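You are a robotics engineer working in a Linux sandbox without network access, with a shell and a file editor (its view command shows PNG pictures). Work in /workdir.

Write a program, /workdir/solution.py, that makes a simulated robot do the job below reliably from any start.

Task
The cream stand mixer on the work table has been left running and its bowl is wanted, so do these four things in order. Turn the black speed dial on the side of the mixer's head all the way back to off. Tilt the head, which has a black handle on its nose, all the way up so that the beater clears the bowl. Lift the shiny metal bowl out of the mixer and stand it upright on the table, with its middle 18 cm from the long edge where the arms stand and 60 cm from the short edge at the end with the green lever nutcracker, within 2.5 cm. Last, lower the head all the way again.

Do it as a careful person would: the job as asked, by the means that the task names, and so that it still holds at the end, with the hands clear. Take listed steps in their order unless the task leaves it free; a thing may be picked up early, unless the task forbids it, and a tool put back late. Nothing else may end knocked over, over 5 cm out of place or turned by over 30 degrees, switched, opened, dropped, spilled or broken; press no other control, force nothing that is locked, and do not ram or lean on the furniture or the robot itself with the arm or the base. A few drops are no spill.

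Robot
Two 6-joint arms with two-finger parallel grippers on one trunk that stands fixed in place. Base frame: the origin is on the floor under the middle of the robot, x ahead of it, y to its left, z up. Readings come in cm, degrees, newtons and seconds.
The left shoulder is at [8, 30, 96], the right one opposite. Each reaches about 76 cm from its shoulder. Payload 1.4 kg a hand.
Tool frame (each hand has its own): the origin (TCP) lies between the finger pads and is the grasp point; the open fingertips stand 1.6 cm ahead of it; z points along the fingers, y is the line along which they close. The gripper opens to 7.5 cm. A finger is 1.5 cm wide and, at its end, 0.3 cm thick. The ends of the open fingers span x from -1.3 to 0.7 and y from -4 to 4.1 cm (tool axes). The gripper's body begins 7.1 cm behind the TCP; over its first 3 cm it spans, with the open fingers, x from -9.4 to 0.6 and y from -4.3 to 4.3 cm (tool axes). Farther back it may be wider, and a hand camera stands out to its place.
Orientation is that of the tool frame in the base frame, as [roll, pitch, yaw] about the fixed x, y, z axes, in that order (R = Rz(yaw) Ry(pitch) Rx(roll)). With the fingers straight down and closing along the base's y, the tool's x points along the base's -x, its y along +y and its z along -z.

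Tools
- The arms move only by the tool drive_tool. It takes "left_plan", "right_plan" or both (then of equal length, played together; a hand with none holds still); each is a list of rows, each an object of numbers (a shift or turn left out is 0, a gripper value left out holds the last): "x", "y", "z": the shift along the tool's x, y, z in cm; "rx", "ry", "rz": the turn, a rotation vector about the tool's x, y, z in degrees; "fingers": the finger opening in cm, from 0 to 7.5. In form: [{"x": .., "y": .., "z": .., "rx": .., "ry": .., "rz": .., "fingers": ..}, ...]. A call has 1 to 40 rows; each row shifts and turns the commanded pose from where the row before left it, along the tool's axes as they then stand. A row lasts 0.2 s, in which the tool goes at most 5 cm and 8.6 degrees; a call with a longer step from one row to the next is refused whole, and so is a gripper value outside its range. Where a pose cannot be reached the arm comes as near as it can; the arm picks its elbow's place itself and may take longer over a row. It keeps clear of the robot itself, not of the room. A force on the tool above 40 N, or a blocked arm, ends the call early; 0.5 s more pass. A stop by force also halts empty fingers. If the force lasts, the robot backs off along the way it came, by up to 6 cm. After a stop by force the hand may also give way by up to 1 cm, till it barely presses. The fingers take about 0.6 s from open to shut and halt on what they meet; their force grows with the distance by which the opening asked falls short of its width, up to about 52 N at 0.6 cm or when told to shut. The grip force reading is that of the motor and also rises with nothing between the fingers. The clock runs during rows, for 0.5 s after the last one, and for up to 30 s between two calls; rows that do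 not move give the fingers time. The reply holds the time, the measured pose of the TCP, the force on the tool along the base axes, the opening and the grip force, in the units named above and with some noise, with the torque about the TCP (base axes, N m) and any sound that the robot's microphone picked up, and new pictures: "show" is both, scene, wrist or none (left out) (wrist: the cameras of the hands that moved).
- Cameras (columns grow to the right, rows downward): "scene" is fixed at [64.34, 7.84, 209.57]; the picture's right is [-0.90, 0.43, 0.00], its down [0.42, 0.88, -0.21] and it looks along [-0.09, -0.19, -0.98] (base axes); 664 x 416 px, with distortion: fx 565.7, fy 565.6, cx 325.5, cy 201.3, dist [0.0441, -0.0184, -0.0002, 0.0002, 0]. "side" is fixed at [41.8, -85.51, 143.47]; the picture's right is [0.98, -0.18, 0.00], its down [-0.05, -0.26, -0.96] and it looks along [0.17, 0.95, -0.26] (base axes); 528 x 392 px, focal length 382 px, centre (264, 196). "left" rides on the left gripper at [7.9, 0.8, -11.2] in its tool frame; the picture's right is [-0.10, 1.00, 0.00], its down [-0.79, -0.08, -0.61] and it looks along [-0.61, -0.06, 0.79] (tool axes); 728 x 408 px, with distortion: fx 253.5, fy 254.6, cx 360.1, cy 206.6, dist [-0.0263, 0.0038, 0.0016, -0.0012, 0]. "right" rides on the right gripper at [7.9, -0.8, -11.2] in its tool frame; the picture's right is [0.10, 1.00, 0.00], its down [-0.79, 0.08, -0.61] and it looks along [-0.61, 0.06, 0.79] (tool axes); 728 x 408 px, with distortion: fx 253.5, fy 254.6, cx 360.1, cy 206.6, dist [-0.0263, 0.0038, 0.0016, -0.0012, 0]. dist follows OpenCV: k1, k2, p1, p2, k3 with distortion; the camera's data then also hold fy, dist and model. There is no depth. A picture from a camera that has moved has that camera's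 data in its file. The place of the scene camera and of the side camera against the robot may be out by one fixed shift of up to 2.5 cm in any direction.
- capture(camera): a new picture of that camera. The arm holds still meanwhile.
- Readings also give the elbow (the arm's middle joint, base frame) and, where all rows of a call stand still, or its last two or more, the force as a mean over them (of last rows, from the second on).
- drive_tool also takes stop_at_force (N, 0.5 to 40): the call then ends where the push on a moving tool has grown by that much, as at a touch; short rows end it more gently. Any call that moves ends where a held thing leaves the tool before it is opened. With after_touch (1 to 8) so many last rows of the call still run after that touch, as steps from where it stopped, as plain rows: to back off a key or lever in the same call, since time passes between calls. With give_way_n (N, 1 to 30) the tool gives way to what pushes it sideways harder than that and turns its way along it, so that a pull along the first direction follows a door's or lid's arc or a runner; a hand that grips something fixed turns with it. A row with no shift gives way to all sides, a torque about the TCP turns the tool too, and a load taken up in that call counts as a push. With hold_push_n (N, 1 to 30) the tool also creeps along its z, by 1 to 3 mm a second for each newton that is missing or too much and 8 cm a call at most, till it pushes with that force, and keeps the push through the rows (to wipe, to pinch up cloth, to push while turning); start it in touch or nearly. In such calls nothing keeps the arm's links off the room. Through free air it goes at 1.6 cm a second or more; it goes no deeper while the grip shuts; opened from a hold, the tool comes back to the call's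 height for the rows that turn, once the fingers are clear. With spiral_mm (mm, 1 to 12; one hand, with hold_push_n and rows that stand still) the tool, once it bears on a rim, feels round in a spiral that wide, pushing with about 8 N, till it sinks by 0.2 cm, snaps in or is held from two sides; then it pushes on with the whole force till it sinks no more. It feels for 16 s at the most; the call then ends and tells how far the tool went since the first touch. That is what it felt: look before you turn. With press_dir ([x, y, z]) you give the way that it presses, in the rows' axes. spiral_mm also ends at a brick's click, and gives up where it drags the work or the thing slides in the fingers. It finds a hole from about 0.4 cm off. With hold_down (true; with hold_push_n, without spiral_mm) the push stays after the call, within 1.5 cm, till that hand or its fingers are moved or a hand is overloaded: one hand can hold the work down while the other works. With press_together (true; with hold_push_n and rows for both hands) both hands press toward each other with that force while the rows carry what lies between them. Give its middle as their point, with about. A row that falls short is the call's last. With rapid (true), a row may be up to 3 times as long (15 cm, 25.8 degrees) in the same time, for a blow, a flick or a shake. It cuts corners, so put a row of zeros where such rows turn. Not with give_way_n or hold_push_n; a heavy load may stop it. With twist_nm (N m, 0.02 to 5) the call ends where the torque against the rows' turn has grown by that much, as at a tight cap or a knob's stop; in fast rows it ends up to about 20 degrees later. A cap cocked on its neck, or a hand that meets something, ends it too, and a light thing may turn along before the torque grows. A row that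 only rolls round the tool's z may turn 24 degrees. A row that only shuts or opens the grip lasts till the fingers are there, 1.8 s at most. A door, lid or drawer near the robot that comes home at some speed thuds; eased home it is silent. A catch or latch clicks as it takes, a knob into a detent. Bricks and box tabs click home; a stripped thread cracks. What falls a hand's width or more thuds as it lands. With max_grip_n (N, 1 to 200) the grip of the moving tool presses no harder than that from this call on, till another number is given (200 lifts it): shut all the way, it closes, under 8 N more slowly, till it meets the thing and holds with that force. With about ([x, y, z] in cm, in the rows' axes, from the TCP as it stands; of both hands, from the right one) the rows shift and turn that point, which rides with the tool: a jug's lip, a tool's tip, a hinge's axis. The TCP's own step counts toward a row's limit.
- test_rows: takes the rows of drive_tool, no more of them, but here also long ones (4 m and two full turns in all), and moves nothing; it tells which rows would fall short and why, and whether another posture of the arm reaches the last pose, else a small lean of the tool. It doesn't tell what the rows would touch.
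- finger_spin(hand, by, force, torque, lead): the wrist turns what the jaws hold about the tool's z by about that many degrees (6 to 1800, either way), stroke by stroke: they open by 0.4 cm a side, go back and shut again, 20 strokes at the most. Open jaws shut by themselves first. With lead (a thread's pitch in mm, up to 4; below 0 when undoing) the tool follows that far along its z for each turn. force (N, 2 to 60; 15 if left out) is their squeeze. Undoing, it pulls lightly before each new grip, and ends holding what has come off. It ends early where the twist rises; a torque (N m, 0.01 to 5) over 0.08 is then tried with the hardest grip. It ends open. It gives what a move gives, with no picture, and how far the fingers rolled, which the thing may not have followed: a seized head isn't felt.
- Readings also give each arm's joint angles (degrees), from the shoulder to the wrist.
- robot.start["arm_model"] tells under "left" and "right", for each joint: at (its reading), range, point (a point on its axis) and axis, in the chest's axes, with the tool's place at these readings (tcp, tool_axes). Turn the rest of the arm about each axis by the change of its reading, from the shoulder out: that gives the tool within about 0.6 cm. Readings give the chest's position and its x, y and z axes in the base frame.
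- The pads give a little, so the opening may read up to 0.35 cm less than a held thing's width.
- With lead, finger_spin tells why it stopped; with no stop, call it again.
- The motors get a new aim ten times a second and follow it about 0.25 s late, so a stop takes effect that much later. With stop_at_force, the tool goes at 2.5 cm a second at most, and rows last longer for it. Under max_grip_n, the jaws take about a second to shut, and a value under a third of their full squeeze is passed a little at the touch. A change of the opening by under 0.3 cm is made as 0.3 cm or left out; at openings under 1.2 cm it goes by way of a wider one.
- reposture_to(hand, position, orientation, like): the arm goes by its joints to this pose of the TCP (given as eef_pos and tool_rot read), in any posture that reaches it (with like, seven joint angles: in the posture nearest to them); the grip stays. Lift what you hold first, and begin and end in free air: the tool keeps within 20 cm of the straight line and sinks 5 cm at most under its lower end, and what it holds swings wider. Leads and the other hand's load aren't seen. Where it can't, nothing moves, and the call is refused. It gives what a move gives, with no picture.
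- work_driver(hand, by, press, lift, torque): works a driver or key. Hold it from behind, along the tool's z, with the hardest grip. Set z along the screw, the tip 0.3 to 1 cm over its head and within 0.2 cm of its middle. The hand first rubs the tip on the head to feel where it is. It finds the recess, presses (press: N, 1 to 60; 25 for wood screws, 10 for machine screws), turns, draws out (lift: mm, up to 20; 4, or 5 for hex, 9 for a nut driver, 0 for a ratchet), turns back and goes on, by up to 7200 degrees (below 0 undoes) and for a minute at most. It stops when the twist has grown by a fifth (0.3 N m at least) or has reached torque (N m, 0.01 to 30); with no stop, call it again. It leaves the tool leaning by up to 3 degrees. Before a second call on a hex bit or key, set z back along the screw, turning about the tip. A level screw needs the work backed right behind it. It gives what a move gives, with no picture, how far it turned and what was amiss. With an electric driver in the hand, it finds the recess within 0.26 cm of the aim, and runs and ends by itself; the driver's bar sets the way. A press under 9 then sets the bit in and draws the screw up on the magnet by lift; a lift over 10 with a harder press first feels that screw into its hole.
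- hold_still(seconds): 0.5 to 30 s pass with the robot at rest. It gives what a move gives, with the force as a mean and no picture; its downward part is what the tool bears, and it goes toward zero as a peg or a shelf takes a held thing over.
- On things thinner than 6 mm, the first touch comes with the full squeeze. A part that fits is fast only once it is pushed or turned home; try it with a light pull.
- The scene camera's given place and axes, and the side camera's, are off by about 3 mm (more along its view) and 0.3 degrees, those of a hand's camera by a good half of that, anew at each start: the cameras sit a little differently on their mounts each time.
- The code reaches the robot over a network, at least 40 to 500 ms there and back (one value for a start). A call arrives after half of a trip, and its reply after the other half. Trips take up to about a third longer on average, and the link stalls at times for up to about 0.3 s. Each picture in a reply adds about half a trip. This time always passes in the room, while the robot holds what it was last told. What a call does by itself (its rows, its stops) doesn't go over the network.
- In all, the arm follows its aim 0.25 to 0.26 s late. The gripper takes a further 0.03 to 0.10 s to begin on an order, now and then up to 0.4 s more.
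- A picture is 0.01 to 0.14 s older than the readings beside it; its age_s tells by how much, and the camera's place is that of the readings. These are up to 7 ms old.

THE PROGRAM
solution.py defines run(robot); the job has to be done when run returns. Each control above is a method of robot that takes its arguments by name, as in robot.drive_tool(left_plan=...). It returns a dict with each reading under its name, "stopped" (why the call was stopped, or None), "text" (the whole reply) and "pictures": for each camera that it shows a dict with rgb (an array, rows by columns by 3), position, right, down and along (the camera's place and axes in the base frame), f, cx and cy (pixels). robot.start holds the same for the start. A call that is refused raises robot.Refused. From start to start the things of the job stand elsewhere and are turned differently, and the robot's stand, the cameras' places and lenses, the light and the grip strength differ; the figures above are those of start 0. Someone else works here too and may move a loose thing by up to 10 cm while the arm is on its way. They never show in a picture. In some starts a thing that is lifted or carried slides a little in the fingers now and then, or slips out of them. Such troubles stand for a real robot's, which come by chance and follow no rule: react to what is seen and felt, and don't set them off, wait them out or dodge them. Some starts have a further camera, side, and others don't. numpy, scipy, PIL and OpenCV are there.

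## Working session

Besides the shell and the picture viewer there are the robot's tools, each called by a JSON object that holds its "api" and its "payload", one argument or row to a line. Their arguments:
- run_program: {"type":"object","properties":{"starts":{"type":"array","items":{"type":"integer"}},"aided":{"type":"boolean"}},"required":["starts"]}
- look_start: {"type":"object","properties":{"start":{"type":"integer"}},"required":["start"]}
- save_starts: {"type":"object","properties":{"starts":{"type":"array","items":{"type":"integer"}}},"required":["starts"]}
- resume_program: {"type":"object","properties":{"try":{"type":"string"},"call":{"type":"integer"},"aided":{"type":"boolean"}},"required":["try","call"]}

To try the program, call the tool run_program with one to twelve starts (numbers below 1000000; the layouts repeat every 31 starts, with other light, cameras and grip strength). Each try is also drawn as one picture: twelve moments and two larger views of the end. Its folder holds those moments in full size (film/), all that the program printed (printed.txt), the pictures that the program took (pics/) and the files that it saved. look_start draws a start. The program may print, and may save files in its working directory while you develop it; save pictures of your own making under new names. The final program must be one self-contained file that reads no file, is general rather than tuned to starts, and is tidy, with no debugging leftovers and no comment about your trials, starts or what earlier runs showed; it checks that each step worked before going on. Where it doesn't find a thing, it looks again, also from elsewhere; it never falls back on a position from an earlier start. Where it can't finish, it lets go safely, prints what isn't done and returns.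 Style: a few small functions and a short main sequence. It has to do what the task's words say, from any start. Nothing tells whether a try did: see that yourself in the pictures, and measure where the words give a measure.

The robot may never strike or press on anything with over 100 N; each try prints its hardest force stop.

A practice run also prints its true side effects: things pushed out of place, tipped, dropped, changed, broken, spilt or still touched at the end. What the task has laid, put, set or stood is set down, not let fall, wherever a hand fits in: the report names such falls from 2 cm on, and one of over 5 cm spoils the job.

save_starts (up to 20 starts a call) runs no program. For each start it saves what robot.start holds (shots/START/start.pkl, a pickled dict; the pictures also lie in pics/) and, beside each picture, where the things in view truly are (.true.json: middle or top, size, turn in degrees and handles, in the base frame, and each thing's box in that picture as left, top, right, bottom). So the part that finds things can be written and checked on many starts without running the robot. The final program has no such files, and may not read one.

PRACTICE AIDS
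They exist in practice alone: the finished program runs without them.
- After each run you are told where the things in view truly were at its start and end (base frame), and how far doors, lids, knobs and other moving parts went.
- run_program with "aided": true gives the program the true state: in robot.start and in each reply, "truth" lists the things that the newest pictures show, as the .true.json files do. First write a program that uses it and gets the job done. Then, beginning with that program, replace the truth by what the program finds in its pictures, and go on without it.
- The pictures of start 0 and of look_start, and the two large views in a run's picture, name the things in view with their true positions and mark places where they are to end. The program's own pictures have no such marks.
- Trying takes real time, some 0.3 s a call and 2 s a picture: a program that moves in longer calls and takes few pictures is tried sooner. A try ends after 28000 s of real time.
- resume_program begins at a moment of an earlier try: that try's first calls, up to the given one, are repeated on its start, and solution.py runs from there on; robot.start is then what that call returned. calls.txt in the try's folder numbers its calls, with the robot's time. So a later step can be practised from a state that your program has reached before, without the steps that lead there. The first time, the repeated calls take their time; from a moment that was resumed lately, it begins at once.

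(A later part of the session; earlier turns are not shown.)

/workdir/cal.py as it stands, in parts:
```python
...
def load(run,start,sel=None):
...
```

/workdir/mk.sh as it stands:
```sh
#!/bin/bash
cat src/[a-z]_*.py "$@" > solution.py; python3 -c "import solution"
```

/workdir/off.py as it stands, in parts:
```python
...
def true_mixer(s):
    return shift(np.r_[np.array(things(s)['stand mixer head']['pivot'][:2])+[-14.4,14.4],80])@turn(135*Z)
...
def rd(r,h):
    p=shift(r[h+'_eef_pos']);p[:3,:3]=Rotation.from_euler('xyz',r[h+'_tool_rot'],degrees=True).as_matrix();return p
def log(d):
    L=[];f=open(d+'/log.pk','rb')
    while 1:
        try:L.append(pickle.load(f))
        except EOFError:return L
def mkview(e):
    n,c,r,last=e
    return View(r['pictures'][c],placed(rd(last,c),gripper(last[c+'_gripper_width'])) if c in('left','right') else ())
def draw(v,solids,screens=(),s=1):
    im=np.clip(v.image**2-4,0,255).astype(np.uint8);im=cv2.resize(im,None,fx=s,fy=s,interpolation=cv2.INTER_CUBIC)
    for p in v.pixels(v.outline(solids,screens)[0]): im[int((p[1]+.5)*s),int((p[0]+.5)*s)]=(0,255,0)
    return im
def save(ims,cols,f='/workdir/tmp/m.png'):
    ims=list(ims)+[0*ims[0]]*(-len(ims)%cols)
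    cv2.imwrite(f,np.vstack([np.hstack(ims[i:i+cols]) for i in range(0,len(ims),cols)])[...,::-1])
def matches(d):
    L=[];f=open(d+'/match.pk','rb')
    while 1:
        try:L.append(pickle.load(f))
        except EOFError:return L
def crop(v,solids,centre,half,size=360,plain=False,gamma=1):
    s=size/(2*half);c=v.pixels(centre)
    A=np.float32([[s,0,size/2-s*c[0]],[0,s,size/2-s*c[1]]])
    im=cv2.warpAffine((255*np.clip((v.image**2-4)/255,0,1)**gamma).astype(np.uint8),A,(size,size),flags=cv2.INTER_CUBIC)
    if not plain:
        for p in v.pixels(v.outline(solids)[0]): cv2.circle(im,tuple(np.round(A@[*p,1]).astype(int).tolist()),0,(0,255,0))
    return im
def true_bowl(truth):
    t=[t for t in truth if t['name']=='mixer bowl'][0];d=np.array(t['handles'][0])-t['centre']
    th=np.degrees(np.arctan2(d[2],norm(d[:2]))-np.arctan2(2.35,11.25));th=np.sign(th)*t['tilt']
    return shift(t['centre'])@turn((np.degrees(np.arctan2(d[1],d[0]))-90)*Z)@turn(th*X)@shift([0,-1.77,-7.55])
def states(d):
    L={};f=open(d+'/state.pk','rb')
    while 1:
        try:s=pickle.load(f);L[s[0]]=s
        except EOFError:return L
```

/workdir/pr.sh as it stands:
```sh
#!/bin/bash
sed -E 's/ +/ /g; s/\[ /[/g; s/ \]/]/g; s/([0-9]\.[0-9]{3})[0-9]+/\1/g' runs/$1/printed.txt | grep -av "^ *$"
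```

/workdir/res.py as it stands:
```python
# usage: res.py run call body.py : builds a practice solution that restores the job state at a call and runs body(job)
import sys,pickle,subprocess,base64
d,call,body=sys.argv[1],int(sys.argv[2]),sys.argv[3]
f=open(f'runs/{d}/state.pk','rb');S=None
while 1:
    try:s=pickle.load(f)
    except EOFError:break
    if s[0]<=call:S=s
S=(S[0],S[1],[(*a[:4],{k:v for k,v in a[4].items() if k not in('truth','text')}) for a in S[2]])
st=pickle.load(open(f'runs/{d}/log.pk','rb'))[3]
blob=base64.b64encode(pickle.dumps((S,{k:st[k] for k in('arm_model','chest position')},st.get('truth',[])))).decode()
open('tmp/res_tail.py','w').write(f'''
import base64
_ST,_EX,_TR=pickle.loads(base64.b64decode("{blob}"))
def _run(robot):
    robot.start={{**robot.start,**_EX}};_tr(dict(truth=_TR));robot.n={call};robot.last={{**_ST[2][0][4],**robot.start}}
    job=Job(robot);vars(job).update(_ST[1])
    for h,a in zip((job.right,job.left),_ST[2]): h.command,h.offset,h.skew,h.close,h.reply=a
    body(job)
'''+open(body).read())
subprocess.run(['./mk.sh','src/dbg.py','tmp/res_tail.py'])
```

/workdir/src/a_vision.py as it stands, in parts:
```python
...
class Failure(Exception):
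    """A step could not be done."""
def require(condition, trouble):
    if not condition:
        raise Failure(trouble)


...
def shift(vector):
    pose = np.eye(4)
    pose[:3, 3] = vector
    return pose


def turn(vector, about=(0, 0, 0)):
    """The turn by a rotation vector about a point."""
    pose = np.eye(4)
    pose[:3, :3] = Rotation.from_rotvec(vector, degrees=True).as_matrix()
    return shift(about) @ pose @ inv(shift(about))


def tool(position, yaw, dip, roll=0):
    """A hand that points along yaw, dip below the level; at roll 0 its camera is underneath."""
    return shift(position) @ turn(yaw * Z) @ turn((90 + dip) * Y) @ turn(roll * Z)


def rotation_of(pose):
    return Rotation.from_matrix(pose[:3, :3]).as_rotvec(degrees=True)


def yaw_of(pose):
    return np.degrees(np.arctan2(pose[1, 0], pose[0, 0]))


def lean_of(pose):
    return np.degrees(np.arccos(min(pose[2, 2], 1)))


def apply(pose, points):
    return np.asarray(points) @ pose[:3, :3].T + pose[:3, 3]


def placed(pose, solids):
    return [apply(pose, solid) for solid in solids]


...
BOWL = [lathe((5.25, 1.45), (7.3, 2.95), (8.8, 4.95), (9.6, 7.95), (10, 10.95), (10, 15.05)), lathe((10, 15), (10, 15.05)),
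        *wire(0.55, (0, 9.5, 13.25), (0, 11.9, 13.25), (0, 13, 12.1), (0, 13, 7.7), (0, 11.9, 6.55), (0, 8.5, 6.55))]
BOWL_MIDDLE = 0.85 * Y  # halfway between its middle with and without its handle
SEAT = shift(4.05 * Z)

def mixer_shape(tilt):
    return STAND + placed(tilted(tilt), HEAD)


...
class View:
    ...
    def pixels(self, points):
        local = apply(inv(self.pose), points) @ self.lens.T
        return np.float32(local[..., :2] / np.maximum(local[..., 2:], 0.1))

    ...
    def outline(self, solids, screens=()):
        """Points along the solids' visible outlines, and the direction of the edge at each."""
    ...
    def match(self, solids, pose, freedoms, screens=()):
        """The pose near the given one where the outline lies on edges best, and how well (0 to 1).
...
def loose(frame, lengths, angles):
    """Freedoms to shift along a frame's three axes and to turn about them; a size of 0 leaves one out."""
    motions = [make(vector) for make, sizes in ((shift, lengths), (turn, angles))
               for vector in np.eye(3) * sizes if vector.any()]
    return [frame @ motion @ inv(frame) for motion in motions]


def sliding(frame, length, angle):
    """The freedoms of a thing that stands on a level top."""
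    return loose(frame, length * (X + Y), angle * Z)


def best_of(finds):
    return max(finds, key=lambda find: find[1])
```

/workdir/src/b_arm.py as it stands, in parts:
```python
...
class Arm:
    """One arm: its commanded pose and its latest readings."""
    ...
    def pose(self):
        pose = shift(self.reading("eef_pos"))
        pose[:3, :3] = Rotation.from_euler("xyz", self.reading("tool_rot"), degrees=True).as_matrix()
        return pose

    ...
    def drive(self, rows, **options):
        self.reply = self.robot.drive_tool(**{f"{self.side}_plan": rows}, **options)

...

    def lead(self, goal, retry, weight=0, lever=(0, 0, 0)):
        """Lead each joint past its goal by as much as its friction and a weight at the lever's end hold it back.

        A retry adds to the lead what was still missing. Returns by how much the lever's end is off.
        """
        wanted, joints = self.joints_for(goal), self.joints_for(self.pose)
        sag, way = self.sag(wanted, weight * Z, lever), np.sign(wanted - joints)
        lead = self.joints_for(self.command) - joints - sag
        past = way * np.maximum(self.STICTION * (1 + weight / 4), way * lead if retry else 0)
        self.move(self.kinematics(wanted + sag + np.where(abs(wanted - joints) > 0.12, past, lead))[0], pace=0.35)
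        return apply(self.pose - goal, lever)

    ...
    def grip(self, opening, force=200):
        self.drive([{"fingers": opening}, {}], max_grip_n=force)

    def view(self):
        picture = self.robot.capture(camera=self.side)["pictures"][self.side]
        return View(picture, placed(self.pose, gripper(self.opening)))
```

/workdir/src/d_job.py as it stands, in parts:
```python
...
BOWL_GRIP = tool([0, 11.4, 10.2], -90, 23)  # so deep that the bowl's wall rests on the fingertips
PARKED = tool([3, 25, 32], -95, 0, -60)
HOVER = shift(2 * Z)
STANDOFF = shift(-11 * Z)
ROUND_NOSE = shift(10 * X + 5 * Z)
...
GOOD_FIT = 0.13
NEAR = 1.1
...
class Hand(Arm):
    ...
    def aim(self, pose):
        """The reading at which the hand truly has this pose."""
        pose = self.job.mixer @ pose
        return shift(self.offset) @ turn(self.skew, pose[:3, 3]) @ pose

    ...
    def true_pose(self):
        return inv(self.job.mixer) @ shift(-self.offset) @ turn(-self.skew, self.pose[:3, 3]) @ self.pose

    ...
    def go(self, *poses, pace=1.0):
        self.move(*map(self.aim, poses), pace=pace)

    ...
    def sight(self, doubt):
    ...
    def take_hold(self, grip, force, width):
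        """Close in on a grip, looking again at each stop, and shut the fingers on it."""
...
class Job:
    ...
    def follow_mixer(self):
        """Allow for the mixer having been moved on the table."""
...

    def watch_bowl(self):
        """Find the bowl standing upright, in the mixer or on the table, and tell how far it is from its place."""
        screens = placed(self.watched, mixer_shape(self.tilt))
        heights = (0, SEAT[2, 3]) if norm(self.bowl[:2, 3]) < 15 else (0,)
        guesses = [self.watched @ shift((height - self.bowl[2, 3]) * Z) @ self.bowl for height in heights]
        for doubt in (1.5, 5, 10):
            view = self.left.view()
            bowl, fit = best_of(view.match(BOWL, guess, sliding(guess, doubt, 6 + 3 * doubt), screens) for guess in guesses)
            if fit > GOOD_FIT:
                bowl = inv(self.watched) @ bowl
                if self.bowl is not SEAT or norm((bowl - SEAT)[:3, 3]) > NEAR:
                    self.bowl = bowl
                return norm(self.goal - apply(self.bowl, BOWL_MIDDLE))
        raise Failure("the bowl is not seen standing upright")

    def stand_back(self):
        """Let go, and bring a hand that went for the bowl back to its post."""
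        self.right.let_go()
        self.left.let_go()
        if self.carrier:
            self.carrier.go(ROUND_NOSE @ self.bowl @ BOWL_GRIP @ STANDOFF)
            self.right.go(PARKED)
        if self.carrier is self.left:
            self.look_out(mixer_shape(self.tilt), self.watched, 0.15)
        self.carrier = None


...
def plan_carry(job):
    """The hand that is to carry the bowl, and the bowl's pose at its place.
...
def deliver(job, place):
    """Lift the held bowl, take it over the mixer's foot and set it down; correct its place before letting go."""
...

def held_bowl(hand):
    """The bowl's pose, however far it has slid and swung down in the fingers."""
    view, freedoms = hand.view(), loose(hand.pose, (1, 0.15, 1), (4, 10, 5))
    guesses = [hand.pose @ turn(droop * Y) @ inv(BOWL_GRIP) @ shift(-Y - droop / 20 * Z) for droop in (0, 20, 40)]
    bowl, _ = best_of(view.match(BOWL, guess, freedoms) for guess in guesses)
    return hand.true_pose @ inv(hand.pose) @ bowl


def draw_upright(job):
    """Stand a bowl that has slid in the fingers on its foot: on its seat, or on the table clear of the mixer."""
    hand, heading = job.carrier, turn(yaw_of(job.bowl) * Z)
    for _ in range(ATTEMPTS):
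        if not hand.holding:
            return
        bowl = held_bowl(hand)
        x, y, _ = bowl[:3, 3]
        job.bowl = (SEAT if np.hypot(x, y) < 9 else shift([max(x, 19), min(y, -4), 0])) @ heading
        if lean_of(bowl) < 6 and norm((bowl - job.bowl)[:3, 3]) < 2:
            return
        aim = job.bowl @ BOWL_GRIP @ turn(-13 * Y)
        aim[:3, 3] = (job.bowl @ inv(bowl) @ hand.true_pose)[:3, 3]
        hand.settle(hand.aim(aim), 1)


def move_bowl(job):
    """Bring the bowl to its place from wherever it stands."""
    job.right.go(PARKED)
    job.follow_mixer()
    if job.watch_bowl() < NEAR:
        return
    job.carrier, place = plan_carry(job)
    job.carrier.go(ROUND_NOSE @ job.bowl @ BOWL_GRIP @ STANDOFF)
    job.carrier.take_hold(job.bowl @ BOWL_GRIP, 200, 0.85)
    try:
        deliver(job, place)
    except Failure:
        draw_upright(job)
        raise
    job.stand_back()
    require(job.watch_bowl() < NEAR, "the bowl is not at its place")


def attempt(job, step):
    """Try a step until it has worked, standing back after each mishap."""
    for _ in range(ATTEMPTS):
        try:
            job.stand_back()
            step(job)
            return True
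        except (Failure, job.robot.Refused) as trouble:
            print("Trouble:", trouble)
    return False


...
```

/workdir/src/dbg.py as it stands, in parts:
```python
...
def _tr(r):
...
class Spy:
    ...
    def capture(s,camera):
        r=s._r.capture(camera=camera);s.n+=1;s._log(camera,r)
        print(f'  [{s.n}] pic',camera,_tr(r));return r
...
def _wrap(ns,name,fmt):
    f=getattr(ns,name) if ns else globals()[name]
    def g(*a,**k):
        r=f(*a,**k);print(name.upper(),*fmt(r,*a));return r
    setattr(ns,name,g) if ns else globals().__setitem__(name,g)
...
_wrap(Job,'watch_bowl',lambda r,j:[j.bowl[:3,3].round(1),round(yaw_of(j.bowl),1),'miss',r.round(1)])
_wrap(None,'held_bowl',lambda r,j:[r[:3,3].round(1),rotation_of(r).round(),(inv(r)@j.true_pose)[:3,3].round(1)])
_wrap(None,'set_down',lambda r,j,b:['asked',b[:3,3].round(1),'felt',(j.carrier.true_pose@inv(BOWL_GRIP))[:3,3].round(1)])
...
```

View /workdir/tmp/m.png

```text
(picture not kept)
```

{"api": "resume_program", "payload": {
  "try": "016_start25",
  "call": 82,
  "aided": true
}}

```text
start 25: the program ran to its end; ended at 365 s after 70 calls; force stops 0; side effects: none; picture: runs/022_start25/film.png
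truly, at the start (base frame, cm): stand mixer speed dial middle [69.9, -18.1, 108.8], turned to 60.0 degrees (shut 0.0, open 120.0); stand mixer head middle [69.8, -7.6, 108.6], turned to -0.0 degrees (shut 0.0, open 50.0); mixer bowl middle [62.8, -3.2, 91.6], turned -135.0 degrees; work table top [90.0, -35.0, 80.0], turned -90.0 degrees; stand mixer beater middle [64.1, -2.0, 93.1], turned to 2952.6 degrees (shut 0.0, open 180.0); stand mixer middle [69.0, -6.9, 91.2], turned -135.0 degrees; daisy head middle [80.5, 32.6, 80.7], turned -50.0 degrees; daisy head middle [82.0, 19.6, 80.7], turned 30.0 degrees
truly, at the end (base frame, cm): stand mixer speed dial middle [74.2, -22.4, 110.6], turned to 0.0 degrees (shut 0.0, open 120.0); stand mixer head middle [75.8, -13.7, 116.2], turned to 50.0 degrees (shut 0.0, open 50.0); mixer bowl middle [64.9, 18.9, 87.5], turned -152.0 degrees; work table top [90.0, -35.0, 80.0], turned -90.0 degrees; stand mixer beater middle [63.8, -1.7, 112.4], turned to 22753.2 degrees (shut 0.0, open 180.0); stand mixer middle [69.0, -6.9, 91.2], turned -135.0 degrees
truly, parts that move: stand mixer speed dial turns from 0 (shut) to 120 (open) degrees: 60 at the start, 0 to 60 on the way, 0 at the end; stand mixer head turns from 0 (shut) to 50 (open) degrees: -0 at the start, -0 to 50 on the way, 50 at the end; stand mixer beater turns from 0 (shut) to 180 (open) degrees: 2952.6 at the start, 2952.6 to 22753.2 on the way, 22753.2 at the end; flower press crank turns from 0 (shut) to 1800 (open) degrees: 0 at the start, 0 to 0 on the way, 0 at the end; flower press platen slides from 0 (shut) to 86 (open) mm: 0 at the start, 0 to 0 on the way, 0 at the end
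```

```bash
cd /workdir && cat > pr2.sh <<'E'
#!/bin/bash
./pr.sh $1 | sed -E 's/ q \[[^]]*\]//; s/match ([0-9]+) \[[^]]*\]/m\1/; s/ head [0-9.-]+;//' | cut -c1-150
E
chmod +x pr2.sh; ./pr2.sh 022_start25 | sed -n '1,/WATCH_BOWL/p' | grep -av " m7\| m15"; ./pr2.sh 022_start25 | grep -a "^[A-Z]" | tail -8
```

```text
start bowl [16.2 -8.9 2.5] yaw -17.0 tilt 38; goal [14.92 -16.19 0.]
 [83] pic right bowl [16.2 -8.9 2.5] yaw -17.0 tilt 38
HELD_BOWL [15.3 -14.5 4.] [22. -5. -16.] [0.1 13.4 11.5]
 [84] r 197 at [51.4 15. 98.2] err [2.1 -0.7 5.5] [6 -7 -4] F [1 -1 4] w 0.97 
 [85] r 199 at [50. 16.4 97.3] err [3.2 0.5 10.3] [11 -14 -4] F [-2 -4 8] w 1.04 
 [86] r 201 at [50. 16.3 97.1] err [3.9 2.5 14.6] [16 -19 -4] F [-5 -5 11] w 1.04 
 [87] r 203 at [50. 16.5 96.8] err [5.3 4.3 18.5] [22 -23 -3] F [-6 -5 15] w 1.04 
 [88] pic right bowl [18.2 -8.7 1.4] yaw -24.0 tilt 23
HELD_BOWL [19.3 -11.1 2.7] [12. 8. -10.] [-0.1 11.6 11.4]
 [89] r 212 at [49.2 15. 96.8] err [1.5 -0.4 4.4] [5 -6 -4] F [2 1 3] w 1.03 
 [90] r 214 at [49.2 14.5 96.3] err [2. 0.9 8.3] [10 -10 -2] F [-3 -5 8] w 0.99 
 [91] r 216 at [48.2 14. 91.] err [2.1 1.1 6.8] [8 -8 -2] F [-4 -2 6] w 0.97 
 [92] r 218 at [47.9 14.1 88.9] err [0. -1. -0.3] [-2 1 -2] F [-4 -5 3] w 0.97 
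 [93] pic right bowl [19.4 -9.1 0.2] yaw -14.0 tilt 27
HELD_BOWL [17.7 -15.5 1.5] [-15. 6. -14.] [0. 14.4 10.9]
 [94] r 224 at [49. 15.2 90.6] err [-0.2 -0.8 -0.8] [-2 1 0] F [-3 -4 2] w 0.97 
 [95] r 225 at [49.4 15.7 91.4] err [-0.1 -1. -1.2] [-3 2 -1] F [-1 -3 1] w 0.97 
 [96] pic right bowl [18.7 -12.4 0.] yaw -16.0 tilt 15
HELD_BOWL [17.7 -16.1 1.3] [-6. 4. -16.] [0. 14.2 11.]
 [97] r 233 at [50. 16.3 92.] err [0.2 -1. -0.6] [-2 1 -1] F [-3 -5 4] w 0.97 
 [98] pic right bowl [18.5 -13.4 0.] yaw -17.0 tilt 12
HELD_BOWL [18.2 -15.5 1.2] [1. 2. -16.] [0.1 14. 9.8]
 [99] r 240 at [50.1 16.1 92.1] err [0.1 -0.1 0.1] [0 0 0] F [3 4 0] w 0.95 
 [100] r 242 at [50. 16.1 92.] err [0.1 -0.1 -0.] [0 0 0] F [2 1 0] w 5.51 
 [101] r 244 at [41.5 11.4 92.6] err [0.1 0. -0.7] [-1 1 0] F [2 3 -2] w 5.51 
 [102] r 245 at [36.1 19.3 100.8] err [0. -0.1 0.4] [1 0 0] F [-3 -9 -2] w 5.51 
 [103] r 249 at [44.7 -16.8 112.6] err [0.1 -0. -0.2] [0 1 -1] F [3 0 1] w 5.51 
 [104] r 250 at [44.7 -16.8 112.8] err [0.1 0. 0.] [0 1 0] F [2 2 1] w 5.51 
 [105] pic scene bowl [16.9 -16. -0.] yaw -18.0 tilt 0
 [106] pic left bowl [16.9 -16. -0.] yaw -18.0 tilt 0
WATCH_BOWL [17.1 -16. 0.] -17.6 miss 2.7
HELD_BOWL [18.2 -15.5 1.2] [1. 2. -16.] [0.1 14. 9.8]
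WATCH_BOWL [17.1 -16. 0.] -17.6 miss 2.7
Trouble: the fingers missed their hold
WATCH_BOWL [13.7 -20.9 0.] -15.8 miss 4.7
TAKE_HOLD left [0.14 -0.09 -0.02] [0. 0. 0.] 0.81 59.7
SET_DOWN asked [14.5 -16.3 0.] felt [14.9 -16.1 -0.1]
WATCH_BOWL [13.7 -16.9 0.] -19.6 miss 1.0
END bowl [13.7 -17. -0.1] yaw -17.0 tilt 0 ERR 1.1 1.5
```

```bash
cd /workdir && ./pr2.sh 022_start25 | sed -n '/WATCH_BOWL \[17.1/,/TAKE_HOLD/p' | cut -c1-110; cat > t27.py <<'E'
from off import *
d='runs/'+sys.argv[1];lg={e[0]:e for e in log(d)};ims=[]
for n in map(int,sys.argv[2:]):
    m=max([m for m in matches(d) if m[0]==n],key=lambda m:m[6]);ims.append(draw(mkview(lg[n]),placed(m[5],m[1])))
save(ims,2)
E
```

```text
WATCH_BOWL [17.1 -16. 0.] -17.6 miss 2.7
 [107] r 264 at [37.2 19. 100.9] err [0. -0.1 0.6] [0 0 0] F [-3 -10 -2] w 5.51 
 [108] r 266 at [44.2 12.2 95.] err [-0.1 0.1 -0.3] [0 1 -1] F [1 3 0] w 5.51 
 [109] r 267 at [44.2 12.2 95.] err [-0.1 0.1 -0.3] [0 1 -1] F [2 4 -1] w 5.51 
 [110] pic right bowl [12.7 -20.8 -0.] yaw -18.0 tilt 0
 m22 d [1. 0.3 -0.8] [1.6 -1.3 -1.1] fit 0.18
 [111] r 272 at [49.8 14.9 92.1] err [-0.4 -0.2 0.3] [0 0 0] F [-6 -7 2] w 5.51 
 [112] pic right bowl [12.7 -20.8 -0.] yaw -18.0 tilt 0
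 m22 d [-0.2 0.1 0.3] [-0.2 -0. -0.7] fit 0.132
 [113] r 277 at [52.2 16.9 91.3] err [-0.4 0.2 0.6] [1 0 0] F [-5 -5 0] w 5.51 
 [114] pic right bowl [12.7 -20.8 -0.] yaw -18.0 tilt 0
 m22 d [-0.3 0.1 0.3] [0.4 0.8 -0.2] fit 0.127
 [115] pic right bowl [12.7 -20.8 -0.] yaw -18.0 tilt 0
 m22 d [-0.4 0. 0.4] [0.4 1. 0.1] fit 0.133
 [116] r 284 at [53.7 17.5 91.3] err [-0.2 0.1 0.7] [0 -1 0] F [-8 -8 1] w 5.51 
 [117] r 285 at [53.8 17.5 91.] err [-0.2 0.1 0.6] [0 -1 0] F [-4 -4 0] w 5.51 
 [118] r 286 at [53.8 17.4 90.9] err [-0.2 0.1 0.5] [0 0 0] F [-5 -5 0] w 0.0 
Trouble: the fingers missed their hold
 [119] r 287 at [53.8 17.6 91.] err [-0. 0.1 0.1] [0 0 0] F [0 0 0] w 0.0 
 [120] r 289 at [53.8 17.4 90.9] err [-0. 0. 0.] [0 0 0] F [2 3 1] w 5.45 
 [121] r 291 at [45.5 13.1 93.6] err [0. -0.1 -0.7] [-1 0 0] F [6 6 0] w 5.45 
 [122] r 293 at [37.6 19.7 99.8] err [-0.1 -0. -0.5] [-1 0 0] F [-1 -2 -3] w 5.45 
 [123] r 296 at [45.2 -16.2 112.7] err [0. 0.2 -0.1] [0 1 -1] F [2 2 0] w 5.45 
 [124] r 297 at [45.2 -16.2 112.7] err [0. 0.2 -0.1] [0 1 -1] F [3 1 0] w 5.45 
 [125] pic scene bowl [12.7 -20.8 -0.] yaw -18.0 tilt 0
 m15 d [0. 0. 0.] [0. 0. -0.] fit 0.23
 m15 d [-0. -0. 0.] [0. 0. 0.] fit 0.229
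 [126] pic left bowl [12.7 -20.8 -0.] yaw -18.0 tilt 0
 m7 d [5.9 0.9 -0.1] [0. -0.1 1.7] fit 0.201
WATCH_BOWL [13.7 -20.9 0.] -15.8 miss 4.7
 [127] l 309 at [44. 18.7 99.7] err [-0.3 0.2 -0.4] [0 1 0] F [-3 4 -3] w 0.0 
 [128] l 311 at [51.1 11.6 95.1] err [-0.4 0.1 0.] [0 1 0] F [-5 6 1] w 0.0 
 [129] l 313 at [51.1 11.6 95.1] err [-0.4 0.1 0.] [0 1 0] F [-2 2 -1] w 5.45 
 [130] pic left bowl [12.7 -20.8 -0.] yaw -18.0 tilt 0
 m22 d [-0.1 0.6 -0.1] [-0.7 -0.2 -1.] fit 0.169
 [131] l 318 at [56.2 15.2 92.4] err [-0.4 0. 0.2] [0 0 0] F [-5 2 0] w 5.45 
 [132] pic left bowl [12.7 -20.8 -0.] yaw -18.0 tilt 0
 m22 d [0.6 0.2 -0.1] [0.7 -1.3 1.3] fit 0.181
 [133] l 323 at [58.6 16.4 91.1] err [-0.3 -0. 0.2] [0 0 0] F [-3 2 1] w 5.45 
 [134] pic left bowl [12.7 -20.8 -0.] yaw -18.0 tilt 0
 m22 d [0.3 -0. -0.1] [1. 0.5 -0.] fit 0.182
 [135] l 327 at [60.4 16.7 90.3] err [-0.5 -0.4 -0.1] [0 0 0] F [-10 3 1] w 5.47 
 [136] l 328 at [60.6 17. 90.4] err [-0.5 -0.6 -0.2] [0 1 -1] F [0 -2 1] w 5.47 
 [137] l 330 at [60.7 17. 90.4] err [-0.5 -0.5 -0.2] [0 1 0] F [-4 0 0] w 0.81 
TAKE_HOLD left [0.14 -0.09 -0.02] [0. 0. 0.] 0.81 59.7
```

```bash
cd /workdir && cat > tmp/b.py <<'E'
def body(job):
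    h=job.carrier=job.right
    h.drive([{'fingers':2},{},{}]);job.left.view();h.view()
    h.drive([{'fingers':0},{},{}]);job.left.view()
    job.stand_back();job.left.view()
E
python3 res.py 021_start25 104 tmp/b.py 2>&1 | tail -3; sed -i 's#st=pickle.load(open(f.runs/{d}/log.pk.,.rb.))\[3\]#st=pickle.load(open(f"runs/{sys.argv[4] if len(sys.argv)>4 else d}/log.pk","rb"))[3]#' res.py; python3 res.py 021_start25 104 tmp/b.py 016_start25
```

```text
(no output)
```

{"api": "resume_program", "payload": {
  "try": "021_start25",
  "call": 104,
  "aided": true
}}

```text
start 25: the program ran to its end; ended at 265 s after 13 calls; force stops 0; side effects: none; picture: runs/023_start25/film.png
truly, at the start (base frame, cm): stand mixer speed dial middle [69.9, -18.1, 108.8], turned to 60.0 degrees (shut 0.0, open 120.0); stand mixer head middle [69.8, -7.6, 108.6], turned to -0.0 degrees (shut 0.0, open 50.0); mixer bowl middle [62.8, -3.2, 91.6], turned -135.0 degrees; work table top [90.0, -35.0, 80.0], turned -90.0 degrees; stand mixer beater middle [64.1, -2.0, 93.1], turned to 2952.6 degrees (shut 0.0, open 180.0); stand mixer middle [69.0, -6.9, 91.2], turned -135.0 degrees; daisy head middle [80.5, 32.6, 80.7], turned -50.0 degrees; daisy head middle [82.0, 19.6, 80.7], turned 30.0 degrees
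truly, at the end (base frame, cm): stand mixer speed dial middle [74.2, -22.3, 110.6], turned to 0.0 degrees (shut 0.0, open 120.0); stand mixer head middle [75.8, -13.7, 116.2], turned to 49.9 degrees (shut 0.0, open 50.0); mixer bowl middle [69.8, 16.5, 87.5], turned -88.0 degrees; work table top [90.0, -35.0, 80.0], turned -90.0 degrees; stand mixer beater middle [63.8, -1.7, 112.4], turned to 22753.2 degrees (shut 0.0, open 180.0); stand mixer middle [69.0, -6.9, 91.2], turned -135.0 degrees
truly, parts that move: stand mixer speed dial turns from 0 (shut) to 120 (open) degrees: 60 at the start, 0 to 60 on the way, 0 at the end; stand mixer head turns from 0 (shut) to 50 (open) degrees: -0 at the start, -0 to 50 on the way, 49.9 at the end; stand mixer beater turns from 0 (shut) to 180 (open) degrees: 2952.6 at the start, 2952.6 to 22753.2 on the way, 22753.2 at the end; flower press crank turns from 0 (shut) to 1800 (open) degrees: 0 at the start, 0 to 0 on the way, 0 at the end
```

```bash
cd /workdir && ./pr2.sh 023_start25
```

```text
start bowl [11.3 -10.3 6.2] yaw 1.0 tilt 3; goal [14.92 -16.19 0.]
 [105] r 248 at [56.7 6.6 103.3] err [-0.2 -0.2 -2.1] [-2 2 0] F [0 0 -2] w 1.98 
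 [106] pic left bowl [10. -17.8 0.4] yaw 43.0 tilt 5
 [107] pic right bowl [10.6 -18.2 0.2] yaw 47.0 tilt 2
 [108] r 252 at [56.8 6.7 103.6] err [-0.2 -0.2 -1.8] [-1 2 0] F [1 1 -2] w 0.0 
 [109] pic left bowl [10.4 -18.4 -0.] yaw 47.0 tilt 0
 [110] r 255 at [56.8 6.6 103.7] err [0.1 -0.1 0.] [0 0 0] F [5 4 -1] w 0.0 
 [111] r 257 at [56.8 6.7 103.6] err [0. -0. -0.] [0 0 0] F [3 1 1] w 5.51 
 [112] r 259 at [49.6 -0.2 104.] err [-0.1 0.1 -0.5] [0 1 0] F [6 3 1] w 5.51 
 [113] r 260 at [41.2 5. 105.6] err [0.1 -0.1 -0.7] [-1 0 0] F [0 -1 -2] w 5.51 
 [114] r 263 at [44.4 -16.6 112.4] err [0. 0. -0.3] [0 1 0] F [2 2 0] w 5.51 
 [115] pic left bowl [10.4 -18.4 -0.] yaw 47.0 tilt 0
END bowl [10.4 -18.4 -0.] yaw 47.0 tilt 0 ERR 5.9 5.0
```

```bash
cd /workdir && cat > t28.py <<'E'
from off import *
def ctx(d,n):
    S=states(d);S=S[max(k for k in S if k<=n)];J=S[1];_,off,skew,*_=S[2][0]
    return J,lambda p:inv(J['mixer'])@shift(-off)@turn(-skew,p[:3,3])@p
st,L=pickle.load(open('runs/017_start25/caps.pk','rb'));M=true_mixer(25);J,tp=ctx('runs/016_start25',72)
for e in [(74,'left',L[1],st)]+[e for e in log('runs/016_start25') if e[0]==87]:
    v=mkview(e);B=inv(M)@true_bowl(e[2]['truth']);H=J['watched']@tp(rd(e[3],'right'));print('true',B[:3,3].round(1),rotation_of(B).round())
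    R=[v.match(BOWL,H@turn(d*Y)@inv(BOWL_GRIP)@shift(-Y-1.5*Z),loose(H,1,(4,8,4))) for d in range(-15,70,15)]
    print([(round(float(f),2),int(rotation_of(inv(J['watched'])@b)[0])) for b,f in R],(inv(J['watched'])@best_of(R)[0])[:3,3])
for s in (4,5,11,22,23,24,26):
    d=f'runs/016_start{s}';lg={e[0]:e for e in log(d)}
    ms=[m for m in matches(d) if len(m[1])==7 and lg[m[0]][1]=='left'][2:]
    m=ms[-3];v=mkview(lg[m[0]]);g=m[2];fin=ms[-2][5]
    b,f=v.match(BOWL,g,loose(g,1.5*(X+Y),(2,1,8)))
    print(s,'upright',(inv(fin)@m[5])[:2,3],round(float(m[6]),2),'lean',(inv(fin)@b)[:2,3],round(float(f),2),rotation_of(inv(g)@b).round(),'true',rotation_of(inv(true_bowl(lg[ms[-2][0]][2]['truth']))@true_bowl(lg[m[0]][2]['truth'])).round(),(inv(true_bowl(lg[ms[-2][0]][2]['truth']))@true_bowl(lg[m[0]][2]['truth']))[:3,3])
E
python3 t28.py | tr -s ' '
```

```text
true [ 7.3 -2.7 5. ] [23. -1. -7.]
[(0.06, -16), (0.07, -11), (0.24, 22), (0.24, 22), (0.24, 22), (0.24, 22)] [ 6.13 -2.81 4.97]
true [16.3 -9. 2.5] [ 39. -6. -18.]
[(0.05, -43), (0.14, 5), (0.14, 5), (0.13, 5), (0.1, 28), (0.16, 40)] [15.24 -8.78 1.81]
4 upright [-0.32 -0.24] 0.21 lean [-0.48 -0.25] 0.25 [ 1. -2. 2.] true [1. 0. 0.] [-0.08 0.18 0.07]
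5 upright [-0.07 -0.37] 0.21 lean [ 0.17 -0.31] 0.22 [-0. -1. 4.] true [3. 0. 0.] [0. 0.4 0.22]
11 upright [ 0.34 -0.25] 0.19 lean [ 0.34 -0.11] 0.21 [ 2. 0. -0.] true [ 2. -0. -3.] [0.23 0.19 0.14]
22 upright [ 0.13 -0.16] 0.18 lean [-0.07 -0.5 ] 0.22 [-2. 2. 3.] true [3. 0. 0.] [0.32 0.34 0.12]
23 upright [ 0.33 -0.18] 0.23 lean [0.32 0.03] 0.23 [1. 0. 1.] true [2. 0. 1.] [0.24 0.26 0.04]
24 upright [0.61 0.23] 0.13 lean [-0.03 -0.48] 0.2 [-3. 3. 4.] true [-3. -0. 1.] [ 0.36 -0.22 0.3 ]
26 upright [ 0.07 -0.14] 0.14 lean [-0.2 -0.23] 0.16 [-0. 1. -0.] true [ 1. -0. -0.] [-0.01 0.13 0.07]
```

```bash
cd /workdir && python3 - <<'E'
p='/workdir/src/d_job.py';t=open(p).read()
def rep(a,b):
    global t
    assert t.count(a)==1,a
    t=t.replace(a,b)
rep(t[t.index("def held_bowl"):t.index("def attempt")],'''def draw_upright(job):
    """Stand a bowl that has slid in the fingers on its seat, or on the table clear of the mixer.

    It has swung down onto the far edge of its foot, so the hand's height tells how far to draw it back.
    """
    hand, heading = job.carrier, turn(yaw_of(job.bowl) * Z)
    floor = SEAT[2, 3] if norm(job.bowl[:2, 3]) < 13 else 0
    if not floor and job.bowl[1, 3] > CLEAR[1]:
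        hand.go(shift((CLEAR - job.bowl[:3, 3]) * (1, 1, 0)) @ hand.true_pose, pace=0.35)
    for _ in range(3):
        x, y, z = hand.true_pose[:3, 3]
        edge_ahead = np.sqrt(max(norm(SLID_GRIP[:3, 3] + FOOT_RADIUS * Y) ** 2 - (z - floor) ** 2, 25))
        job.bowl = shift([x, y, floor]) @ heading @ shift((FOOT_RADIUS - edge_ahead) * Y)
        job.bowl[0, 3] = 0 if floor else max(job.bowl[0, 3], CLEAR[0])
        if norm(hand.lead(hand.aim(job.bowl @ SLID_GRIP))) < 1.2:
            return


def grasp_bowl(job):
    """Take the bowl by its handle, after a look from close by that it still stands where it stood."""
    hand, stood = job.carrier, job.bowl
    hand.go(ROUND_NOSE @ stood @ BOWL_GRIP @ STANDOFF, stood @ BOWL_GRIP @ STANDOFF)
    job.spot_bowl(*hand.sight(1.2))
    require(norm((job.bowl - stood)[:3, 3]) < 2.5, "the bowl has been moved")
    hand.take_hold(job.bowl @ BOWL_GRIP, 200, 0.85)


def move_bowl(job):
    """Bring the bowl to its place from wherever it stands."""
    job.right.go(PARKED)
    job.follow_mixer()
    if job.watch_bowl() < NEAR:
        return
    job.carrier, place = plan_carry(job)
    grasp_bowl(job)
    try:
        deliver(job, place)
    except Failure:
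        if job.carrier.holding:
            draw_upright(job)
        raise
    job.stand_back()
    require(job.watch_bowl() < NEAR, "the bowl is not at its place")


''')
rep(t[t.index("    def watch_bowl"):t.index("    def stand_back")],'''    def spot_bowl(self, view, mixer):
        """Find the bowl standing upright, in the mixer or on the table, ever farther from where it last was."""
        screens = placed(mixer, mixer_shape(self.tilt))
        heights = (0, SEAT[2, 3]) if norm(self.bowl[:2, 3]) < 15 else (0,)
        guesses = [mixer @ shift((height - self.bowl[2, 3]) * Z) @ self.bowl for height in heights]
        for doubt in (1.5, 5, 10):
            bowl, fit = best_of(view.match(BOWL, guess, sliding(guess, doubt, 6 + 3 * doubt), screens) for guess in guesses)
            if fit > GOOD_FIT:
                if self.bowl is not SEAT or norm((bowl - mixer @ SEAT)[:3, 3]) > NEAR:
                    self.bowl = inv(mixer) @ bowl
                return
        raise Failure("the bowl is not seen standing upright")

    def watch_bowl(self):
        """How far the bowl stands from its place."""
        self.spot_bowl(self.left.view(), self.watched)
        return norm(self.goal - apply(self.bowl, BOWL_MIDDLE))

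''')
rep("PARKED = tool","SLID_GRIP = tool([0, 12.5, 12], -90, 10)  # where the fingers come to rest if the handle slides\nPARKED = tool")
rep("HOVER = shift","CLEAR = np.array([19, -15, 0])  # from here on the bowl is clear of the mixer's foot\nHOVER = shift")
open(p,'w').write(t)
p='/workdir/src/b_arm.py';t=open(p).read()
rep("goal, retry, weight","goal, retry=0, weight")
open(p,'w').write(t)
p='/workdir/src/a_vision.py';t=open(p).read()
rep("def lean_of(pose):\n    return np.degrees(np.arccos(min(pose[2, 2], 1)))\n\n\n","")
rep("SEAT = shift","FOOT_RADIUS = 5\nSEAT = shift")
open(p,'w').write(t)
p='/workdir/src/dbg.py';t=open(p).read()
rep("_wrap(None,'held_bowl',lambda r,j:[r[:3,3].round(1),rotation_of(r).round(),(inv(r)@j.true_pose)[:3,3].round(1)])","_wrap(None,'draw_upright',lambda r,j:[j.bowl[:3,3].round(1),round(yaw_of(j.bowl)),_tr(j.robot.capture(camera='left'))])\n_wrap(Job,'spot_bowl',lambda r,j,*a:[j.bowl[:3,3].round(1),round(yaw_of(j.bowl),1)])")
open(p,'w').write(t)
E
cat > tmp/b.py <<'E'
def body(job):
    marks=[2,8,14,19,21.5];_lead=Arm.lead
    def lead(s,goal,retry=0,weight=0,lever=(0,0,0)):
        r=_lead(s,goal,retry,weight,lever)
        if weight and marks and norm(job.bowl[:2,3])>=marks[0]:
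            print('MADE SLIDE',marks.pop(0),job.bowl[:3,3])
            z=s.pose[2,3]
            for f in (14,10,7):
                s.grip(0,f)
                if s.pose[2,3]>z+1.5: break
            s.grip(0,200);s.view();raise Failure('made')
        return r
    Arm.lead=lead
    job.carrier=job.right
    draw_upright(job)
    attempt(job,move_bowl) or attempt(job,move_bowl)
E
python3 res.py 016_start25 74 tmp/b.py
```

```text
(no output)
```

{"api": "resume_program", "payload": {
  "try": "016_start25",
  "call": 74,
  "aided": true
}}

```text
start 25: the program ran to its end; ended at 696 s after 213 calls; force stops 0; side effects: none; picture: runs/024_start25/film.png
truly, at the start (base frame, cm): stand mixer speed dial middle [69.9, -18.1, 108.8], turned to 60.0 degrees (shut 0.0, open 120.0); stand mixer head middle [69.8, -7.6, 108.6], turned to -0.0 degrees (shut 0.0, open 50.0); mixer bowl middle [62.8, -3.2, 91.6], turned -135.0 degrees; work table top [90.0, -35.0, 80.0], turned -90.0 degrees; stand mixer beater middle [64.1, -2.0, 93.1], turned to 2952.6 degrees (shut 0.0, open 180.0); stand mixer middle [69.0, -6.9, 91.2], turned -135.0 degrees; daisy head middle [80.5, 32.6, 80.7], turned -50.0 degrees; daisy head middle [82.0, 19.6, 80.7], turned 30.0 degrees
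truly, at the end (base frame, cm): stand mixer speed dial middle [74.2, -22.3, 110.6], turned to 0.0 degrees (shut 0.0, open 120.0); stand mixer head middle [75.8, -13.7, 116.2], turned to 49.9 degrees (shut 0.0, open 50.0); mixer bowl middle [62.6, 3.2, 91.6], turned -128.0 degrees; work table top [90.0, -35.0, 80.0], turned -90.0 degrees; stand mixer beater middle [63.8, -1.7, 112.4], turned to 22753.3 degrees (shut 0.0, open 180.0); stand mixer middle [69.0, -6.9, 91.2], turned -135.0 degrees
truly, parts that move: stand mixer speed dial turns from 0 (shut) to 120 (open) degrees: 60 at the start, 0 to 60 on the way, 0 at the end; stand mixer head turns from 0 (shut) to 50 (open) degrees: -0 at the start, -0 to 50 on the way, 49.9 at the end; stand mixer beater turns from 0 (shut) to 180 (open) degrees: 2952.6 at the start, 2952.6 to 22753.3 on the way, 22753.3 at the end
```

```bash
cd /workdir && ./pr2.sh 024_start25 | grep -a "^[A-Z]\|pic [lr]" | grep -av "^WATCH" | sed -E 's/^ \[[0-9]+\]//' | uniq
```

```text
 pic left bowl [2.3 -3.7 4.] yaw 4.0 tilt 0
DRAW_UPRIGHT [0. -2.6 4.] 0 bowl [2.3 -3.7 4.] yaw 4.0 tilt 0
 pic left bowl [2.3 -3.7 4.] yaw 4.0 tilt 0
SPOT_BOWL [1.7 -3.6 4.] 2.4
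 pic right bowl [2.3 -3.7 4.] yaw 4.0 tilt 0
SPOT_BOWL [2.3 -3.7 4.] 21.6
 pic right bowl [2.3 -3.7 4.] yaw 4.0 tilt 0
Trouble: the fingers missed their hold
 pic left bowl [2.6 -3.6 4.] yaw -13.0 tilt 0
SPOT_BOWL [2.1 -3.5 4.] -3.3
 pic right bowl [2.6 -3.6 4.] yaw -13.0 tilt 0
SPOT_BOWL [2.5 -3.8 4.] 21.2
 pic right bowl [2.6 -3.6 4.] yaw -13.0 tilt 0
Trouble: the fingers missed their hold
 pic left bowl [2.7 -3.8 4.] yaw -18.0 tilt 0
SPOT_BOWL [2.1 -3.7 4.] -1.3
 pic right bowl [2.7 -3.8 4.] yaw -18.0 tilt 0
SPOT_BOWL [2.6 -4. 4.1] 17.7
 pic right bowl [2.7 -3.8 4.] yaw -18.0 tilt 0
Trouble: the fingers missed their hold
 pic left bowl [2.6 -3.9 4.] yaw -7.0 tilt 0
SPOT_BOWL [2. -3.8 4.] -7.0
 pic right bowl [2.6 -3.9 4.] yaw -7.0 tilt 0
SPOT_BOWL [2.6 -4.3 4.] 12.4
 pic right bowl [2.6 -3.9 4.] yaw -7.0 tilt 0
Trouble: the fingers missed their hold
 pic left bowl [2.7 -3.9 4.] yaw -10.0 tilt 0
SPOT_BOWL [2. -3.9 4.] -11.8
 pic right bowl [2.7 -3.9 4.] yaw -10.0 tilt 0
SPOT_BOWL [2.6 -4.3 4.] 11.2
 pic right bowl [2.7 -3.9 4.] yaw -10.0 tilt 0
Trouble: the fingers missed their hold
 pic left bowl [2.7 -4. 4.] yaw -10.0 tilt 0
SPOT_BOWL [2. -3.9 4.1] -12.2
 pic right bowl [2.7 -4. 4.] yaw -10.0 tilt 0
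SPOT_BOWL [2.6 -4.3 4.] -5.8
 pic right bowl [2.7 -4. 4.] yaw -10.0 tilt 0
TAKE_HOLD right [0.08 0.18 0.17] [0. 0. 0.] 0.74 60.3
MADE SLIDE 2 [2.57 -4.34 6.05]
 pic right bowl [3.4 -1.8 5.1] yaw -4.0 tilt 17
 pic left bowl [2.3 -2.2 4.7] yaw -2.0 tilt 10
DRAW_UPRIGHT [0. -4.2 4.] -6 bowl [2.3 -2.2 4.7] yaw -2.0 tilt 10
Trouble: made
 pic left bowl [2.7 -3. 4.] yaw -1.0 tilt 0
SPOT_BOWL [2. -3. 4.1] -1.5
 pic right bowl [2.7 -3. 4.] yaw -1.0 tilt 0
SPOT_BOWL [2.6 -3.1 4.] 18.5
 pic right bowl [2.7 -3. 4.] yaw -1.0 tilt 0
Trouble: the fingers missed their hold
 pic left bowl [3. -3.2 4.] yaw -12.0 tilt 0
SPOT_BOWL [2.3 -3.1 4.] -5.2
 pic right bowl [3. -3.2 4.] yaw -12.0 tilt 0
SPOT_BOWL [2.9 -3.5 4.] 14.3
 pic right bowl [3. -3.2 4.] yaw -12.0 tilt 0
Trouble: the fingers missed their hold
 pic left bowl [2.8 -3.4 4.] yaw -7.0 tilt 0
SPOT_BOWL [2.3 -3.3 4.] -7.3
 pic right bowl [2.8 -3.4 4.] yaw -7.0 tilt 0
SPOT_BOWL [2.7 -3.5 4.] -2.5
 pic right bowl [2.8 -3.4 4.] yaw -7.0 tilt 0
TAKE_HOLD right [0.05 0.13 0.06] [0. -0. 0.] 0.76 60.2
MADE SLIDE 8 [6.52 -6.59 6.05]
 pic right bowl [6.5 -3.9 5.] yaw -2.0 tilt 22
 pic left bowl [3.4 -3.8 4.4] yaw 5.0 tilt 15
DRAW_UPRIGHT [0. -6.4 4.] -2 bowl [3.4 -3.8 4.4] yaw 5.0 tilt 15
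Trouble: made
 pic left bowl [4.8 -3.4 3.9] yaw 7.0 tilt 7
SPOT_BOWL [4.8 -4.5 4.] 7.1
 pic right bowl [4.8 -3.4 3.9] yaw 7.0 tilt 7
SPOT_BOWL [36. -14.6 -0.] 2.3
Trouble: the bowl has been moved
END bowl [4.8 -3.4 3.9] yaw 7.0 tilt 7 ERR 17.0 15.5
```

```bash
cd /workdir && cat > t29.py <<'E'
from off import *
def score(v,solids,screens,blur=0.8):
    pts,d=v.outline(solids,screens)
    if len(pts)<15: return 0
    maps=[cv2.GaussianBlur(e,(0,0),blur)-cv2.blur(e,(31,31)) for e in v.edges] if not hasattr(v,'m') else v.m
    v.m=maps;px=v.pixels(pts)
    return max(sum(cv2.remap(maps[k],np.ascontiguousarray((px+np.float32([a,b]))[None,d==k]),None,cv2.INTER_LINEAR).sum() for k in set(d)) for a in(-.7,0,.7) for b in(-.7,0,.7))/len(pts)*np.hypot(1,blur)
ims=[]
for d,s,pick in [('023_start25',25,[-2]),('024_start25',25,[1,2,3,-2]),('022_start25',25,[2])]+[(f'016_start{s}',s,[-2]) for s in(4,5,22,24,26)]:
    d='runs/'+d;L=[e for e in log(d) if e[1]=='left'];S=states(d);M=true_mixer(s)
    for i in pick:
        e=L[i];J=S[max([k for k in S if k<=e[0]] or [min(S)])][1];W=J['watched'];v=mkview(e);B=inv(M)@true_bowl(e[2]['truth']);sc=placed(W,mixer_shape(J['tilt']))
        g=W@shift(B[:3,3]);b,f=v.match(BOWL[:2],g,sliding(g,1.5,0),sc)
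        R=sorted([(round(float(score(v,placed(b@turn(a*Z),BOWL[2:]),sc+placed(b,BOWL[:1]))),2),a) for a in range(-120,121,3)])[::-1]
        o=[]
        for r in R:
            if all(abs(r[1]-q[1])>9 for q in o): o.append(r)
        print(d[5:],e[0],'true',round(yaw_of(B)),'body fit',round(float(f),2),o[:3])
        ims.append(crop(v,placed(b@turn(o[0][1]*Z),BOWL[2:]),apply(b,8*Z),80,size=300))
save(ims,4)
E
python3 t29.py
```

```text
023_start25 109 true 47 body fit 0.26 [(0.2, 48), (0.05, -42), (0.03, -105)]
024_start25 86 true 4 body fit 0.22 [(0.21, 6), (0.16, 36), (0.15, -9)]
024_start25 106 true -13 body fit 0.23 [(0.19, -12), (0.15, 36), (0.12, 0)]
024_start25 125 true -18 body fit 0.23 [(0.19, -18), (0.13, 36), (0.13, -6)]
024_start25 275 true 6 body fit 0.11 [(0.15, 39), (0.05, -111), (0.03, -51)]
022_start25 130 true -18 body fit 0.06 [(0.22, 96), (0.07, 78), (0.06, 15)]
016_start4 114 true -14 body fit 0.27 [(0.14, 48), (0.12, -6), (0.06, -21)]
016_start5 116 true 1 body fit 0.27 [(0.22, 60), (0.19, 3), (0.06, 15)]
016_start22 116 true -15 body fit 0.25 [(0.25, -15), (0.19, 54), (0.03, 42)]
016_start24 110 true -17 body fit 0.22 [(0.18, 48), (0.12, -15), (0.07, -27)]
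016_start26 109 true -15 body fit 0.19 [(0.09, -15), (0.08, 45), (0.06, -3)]
```

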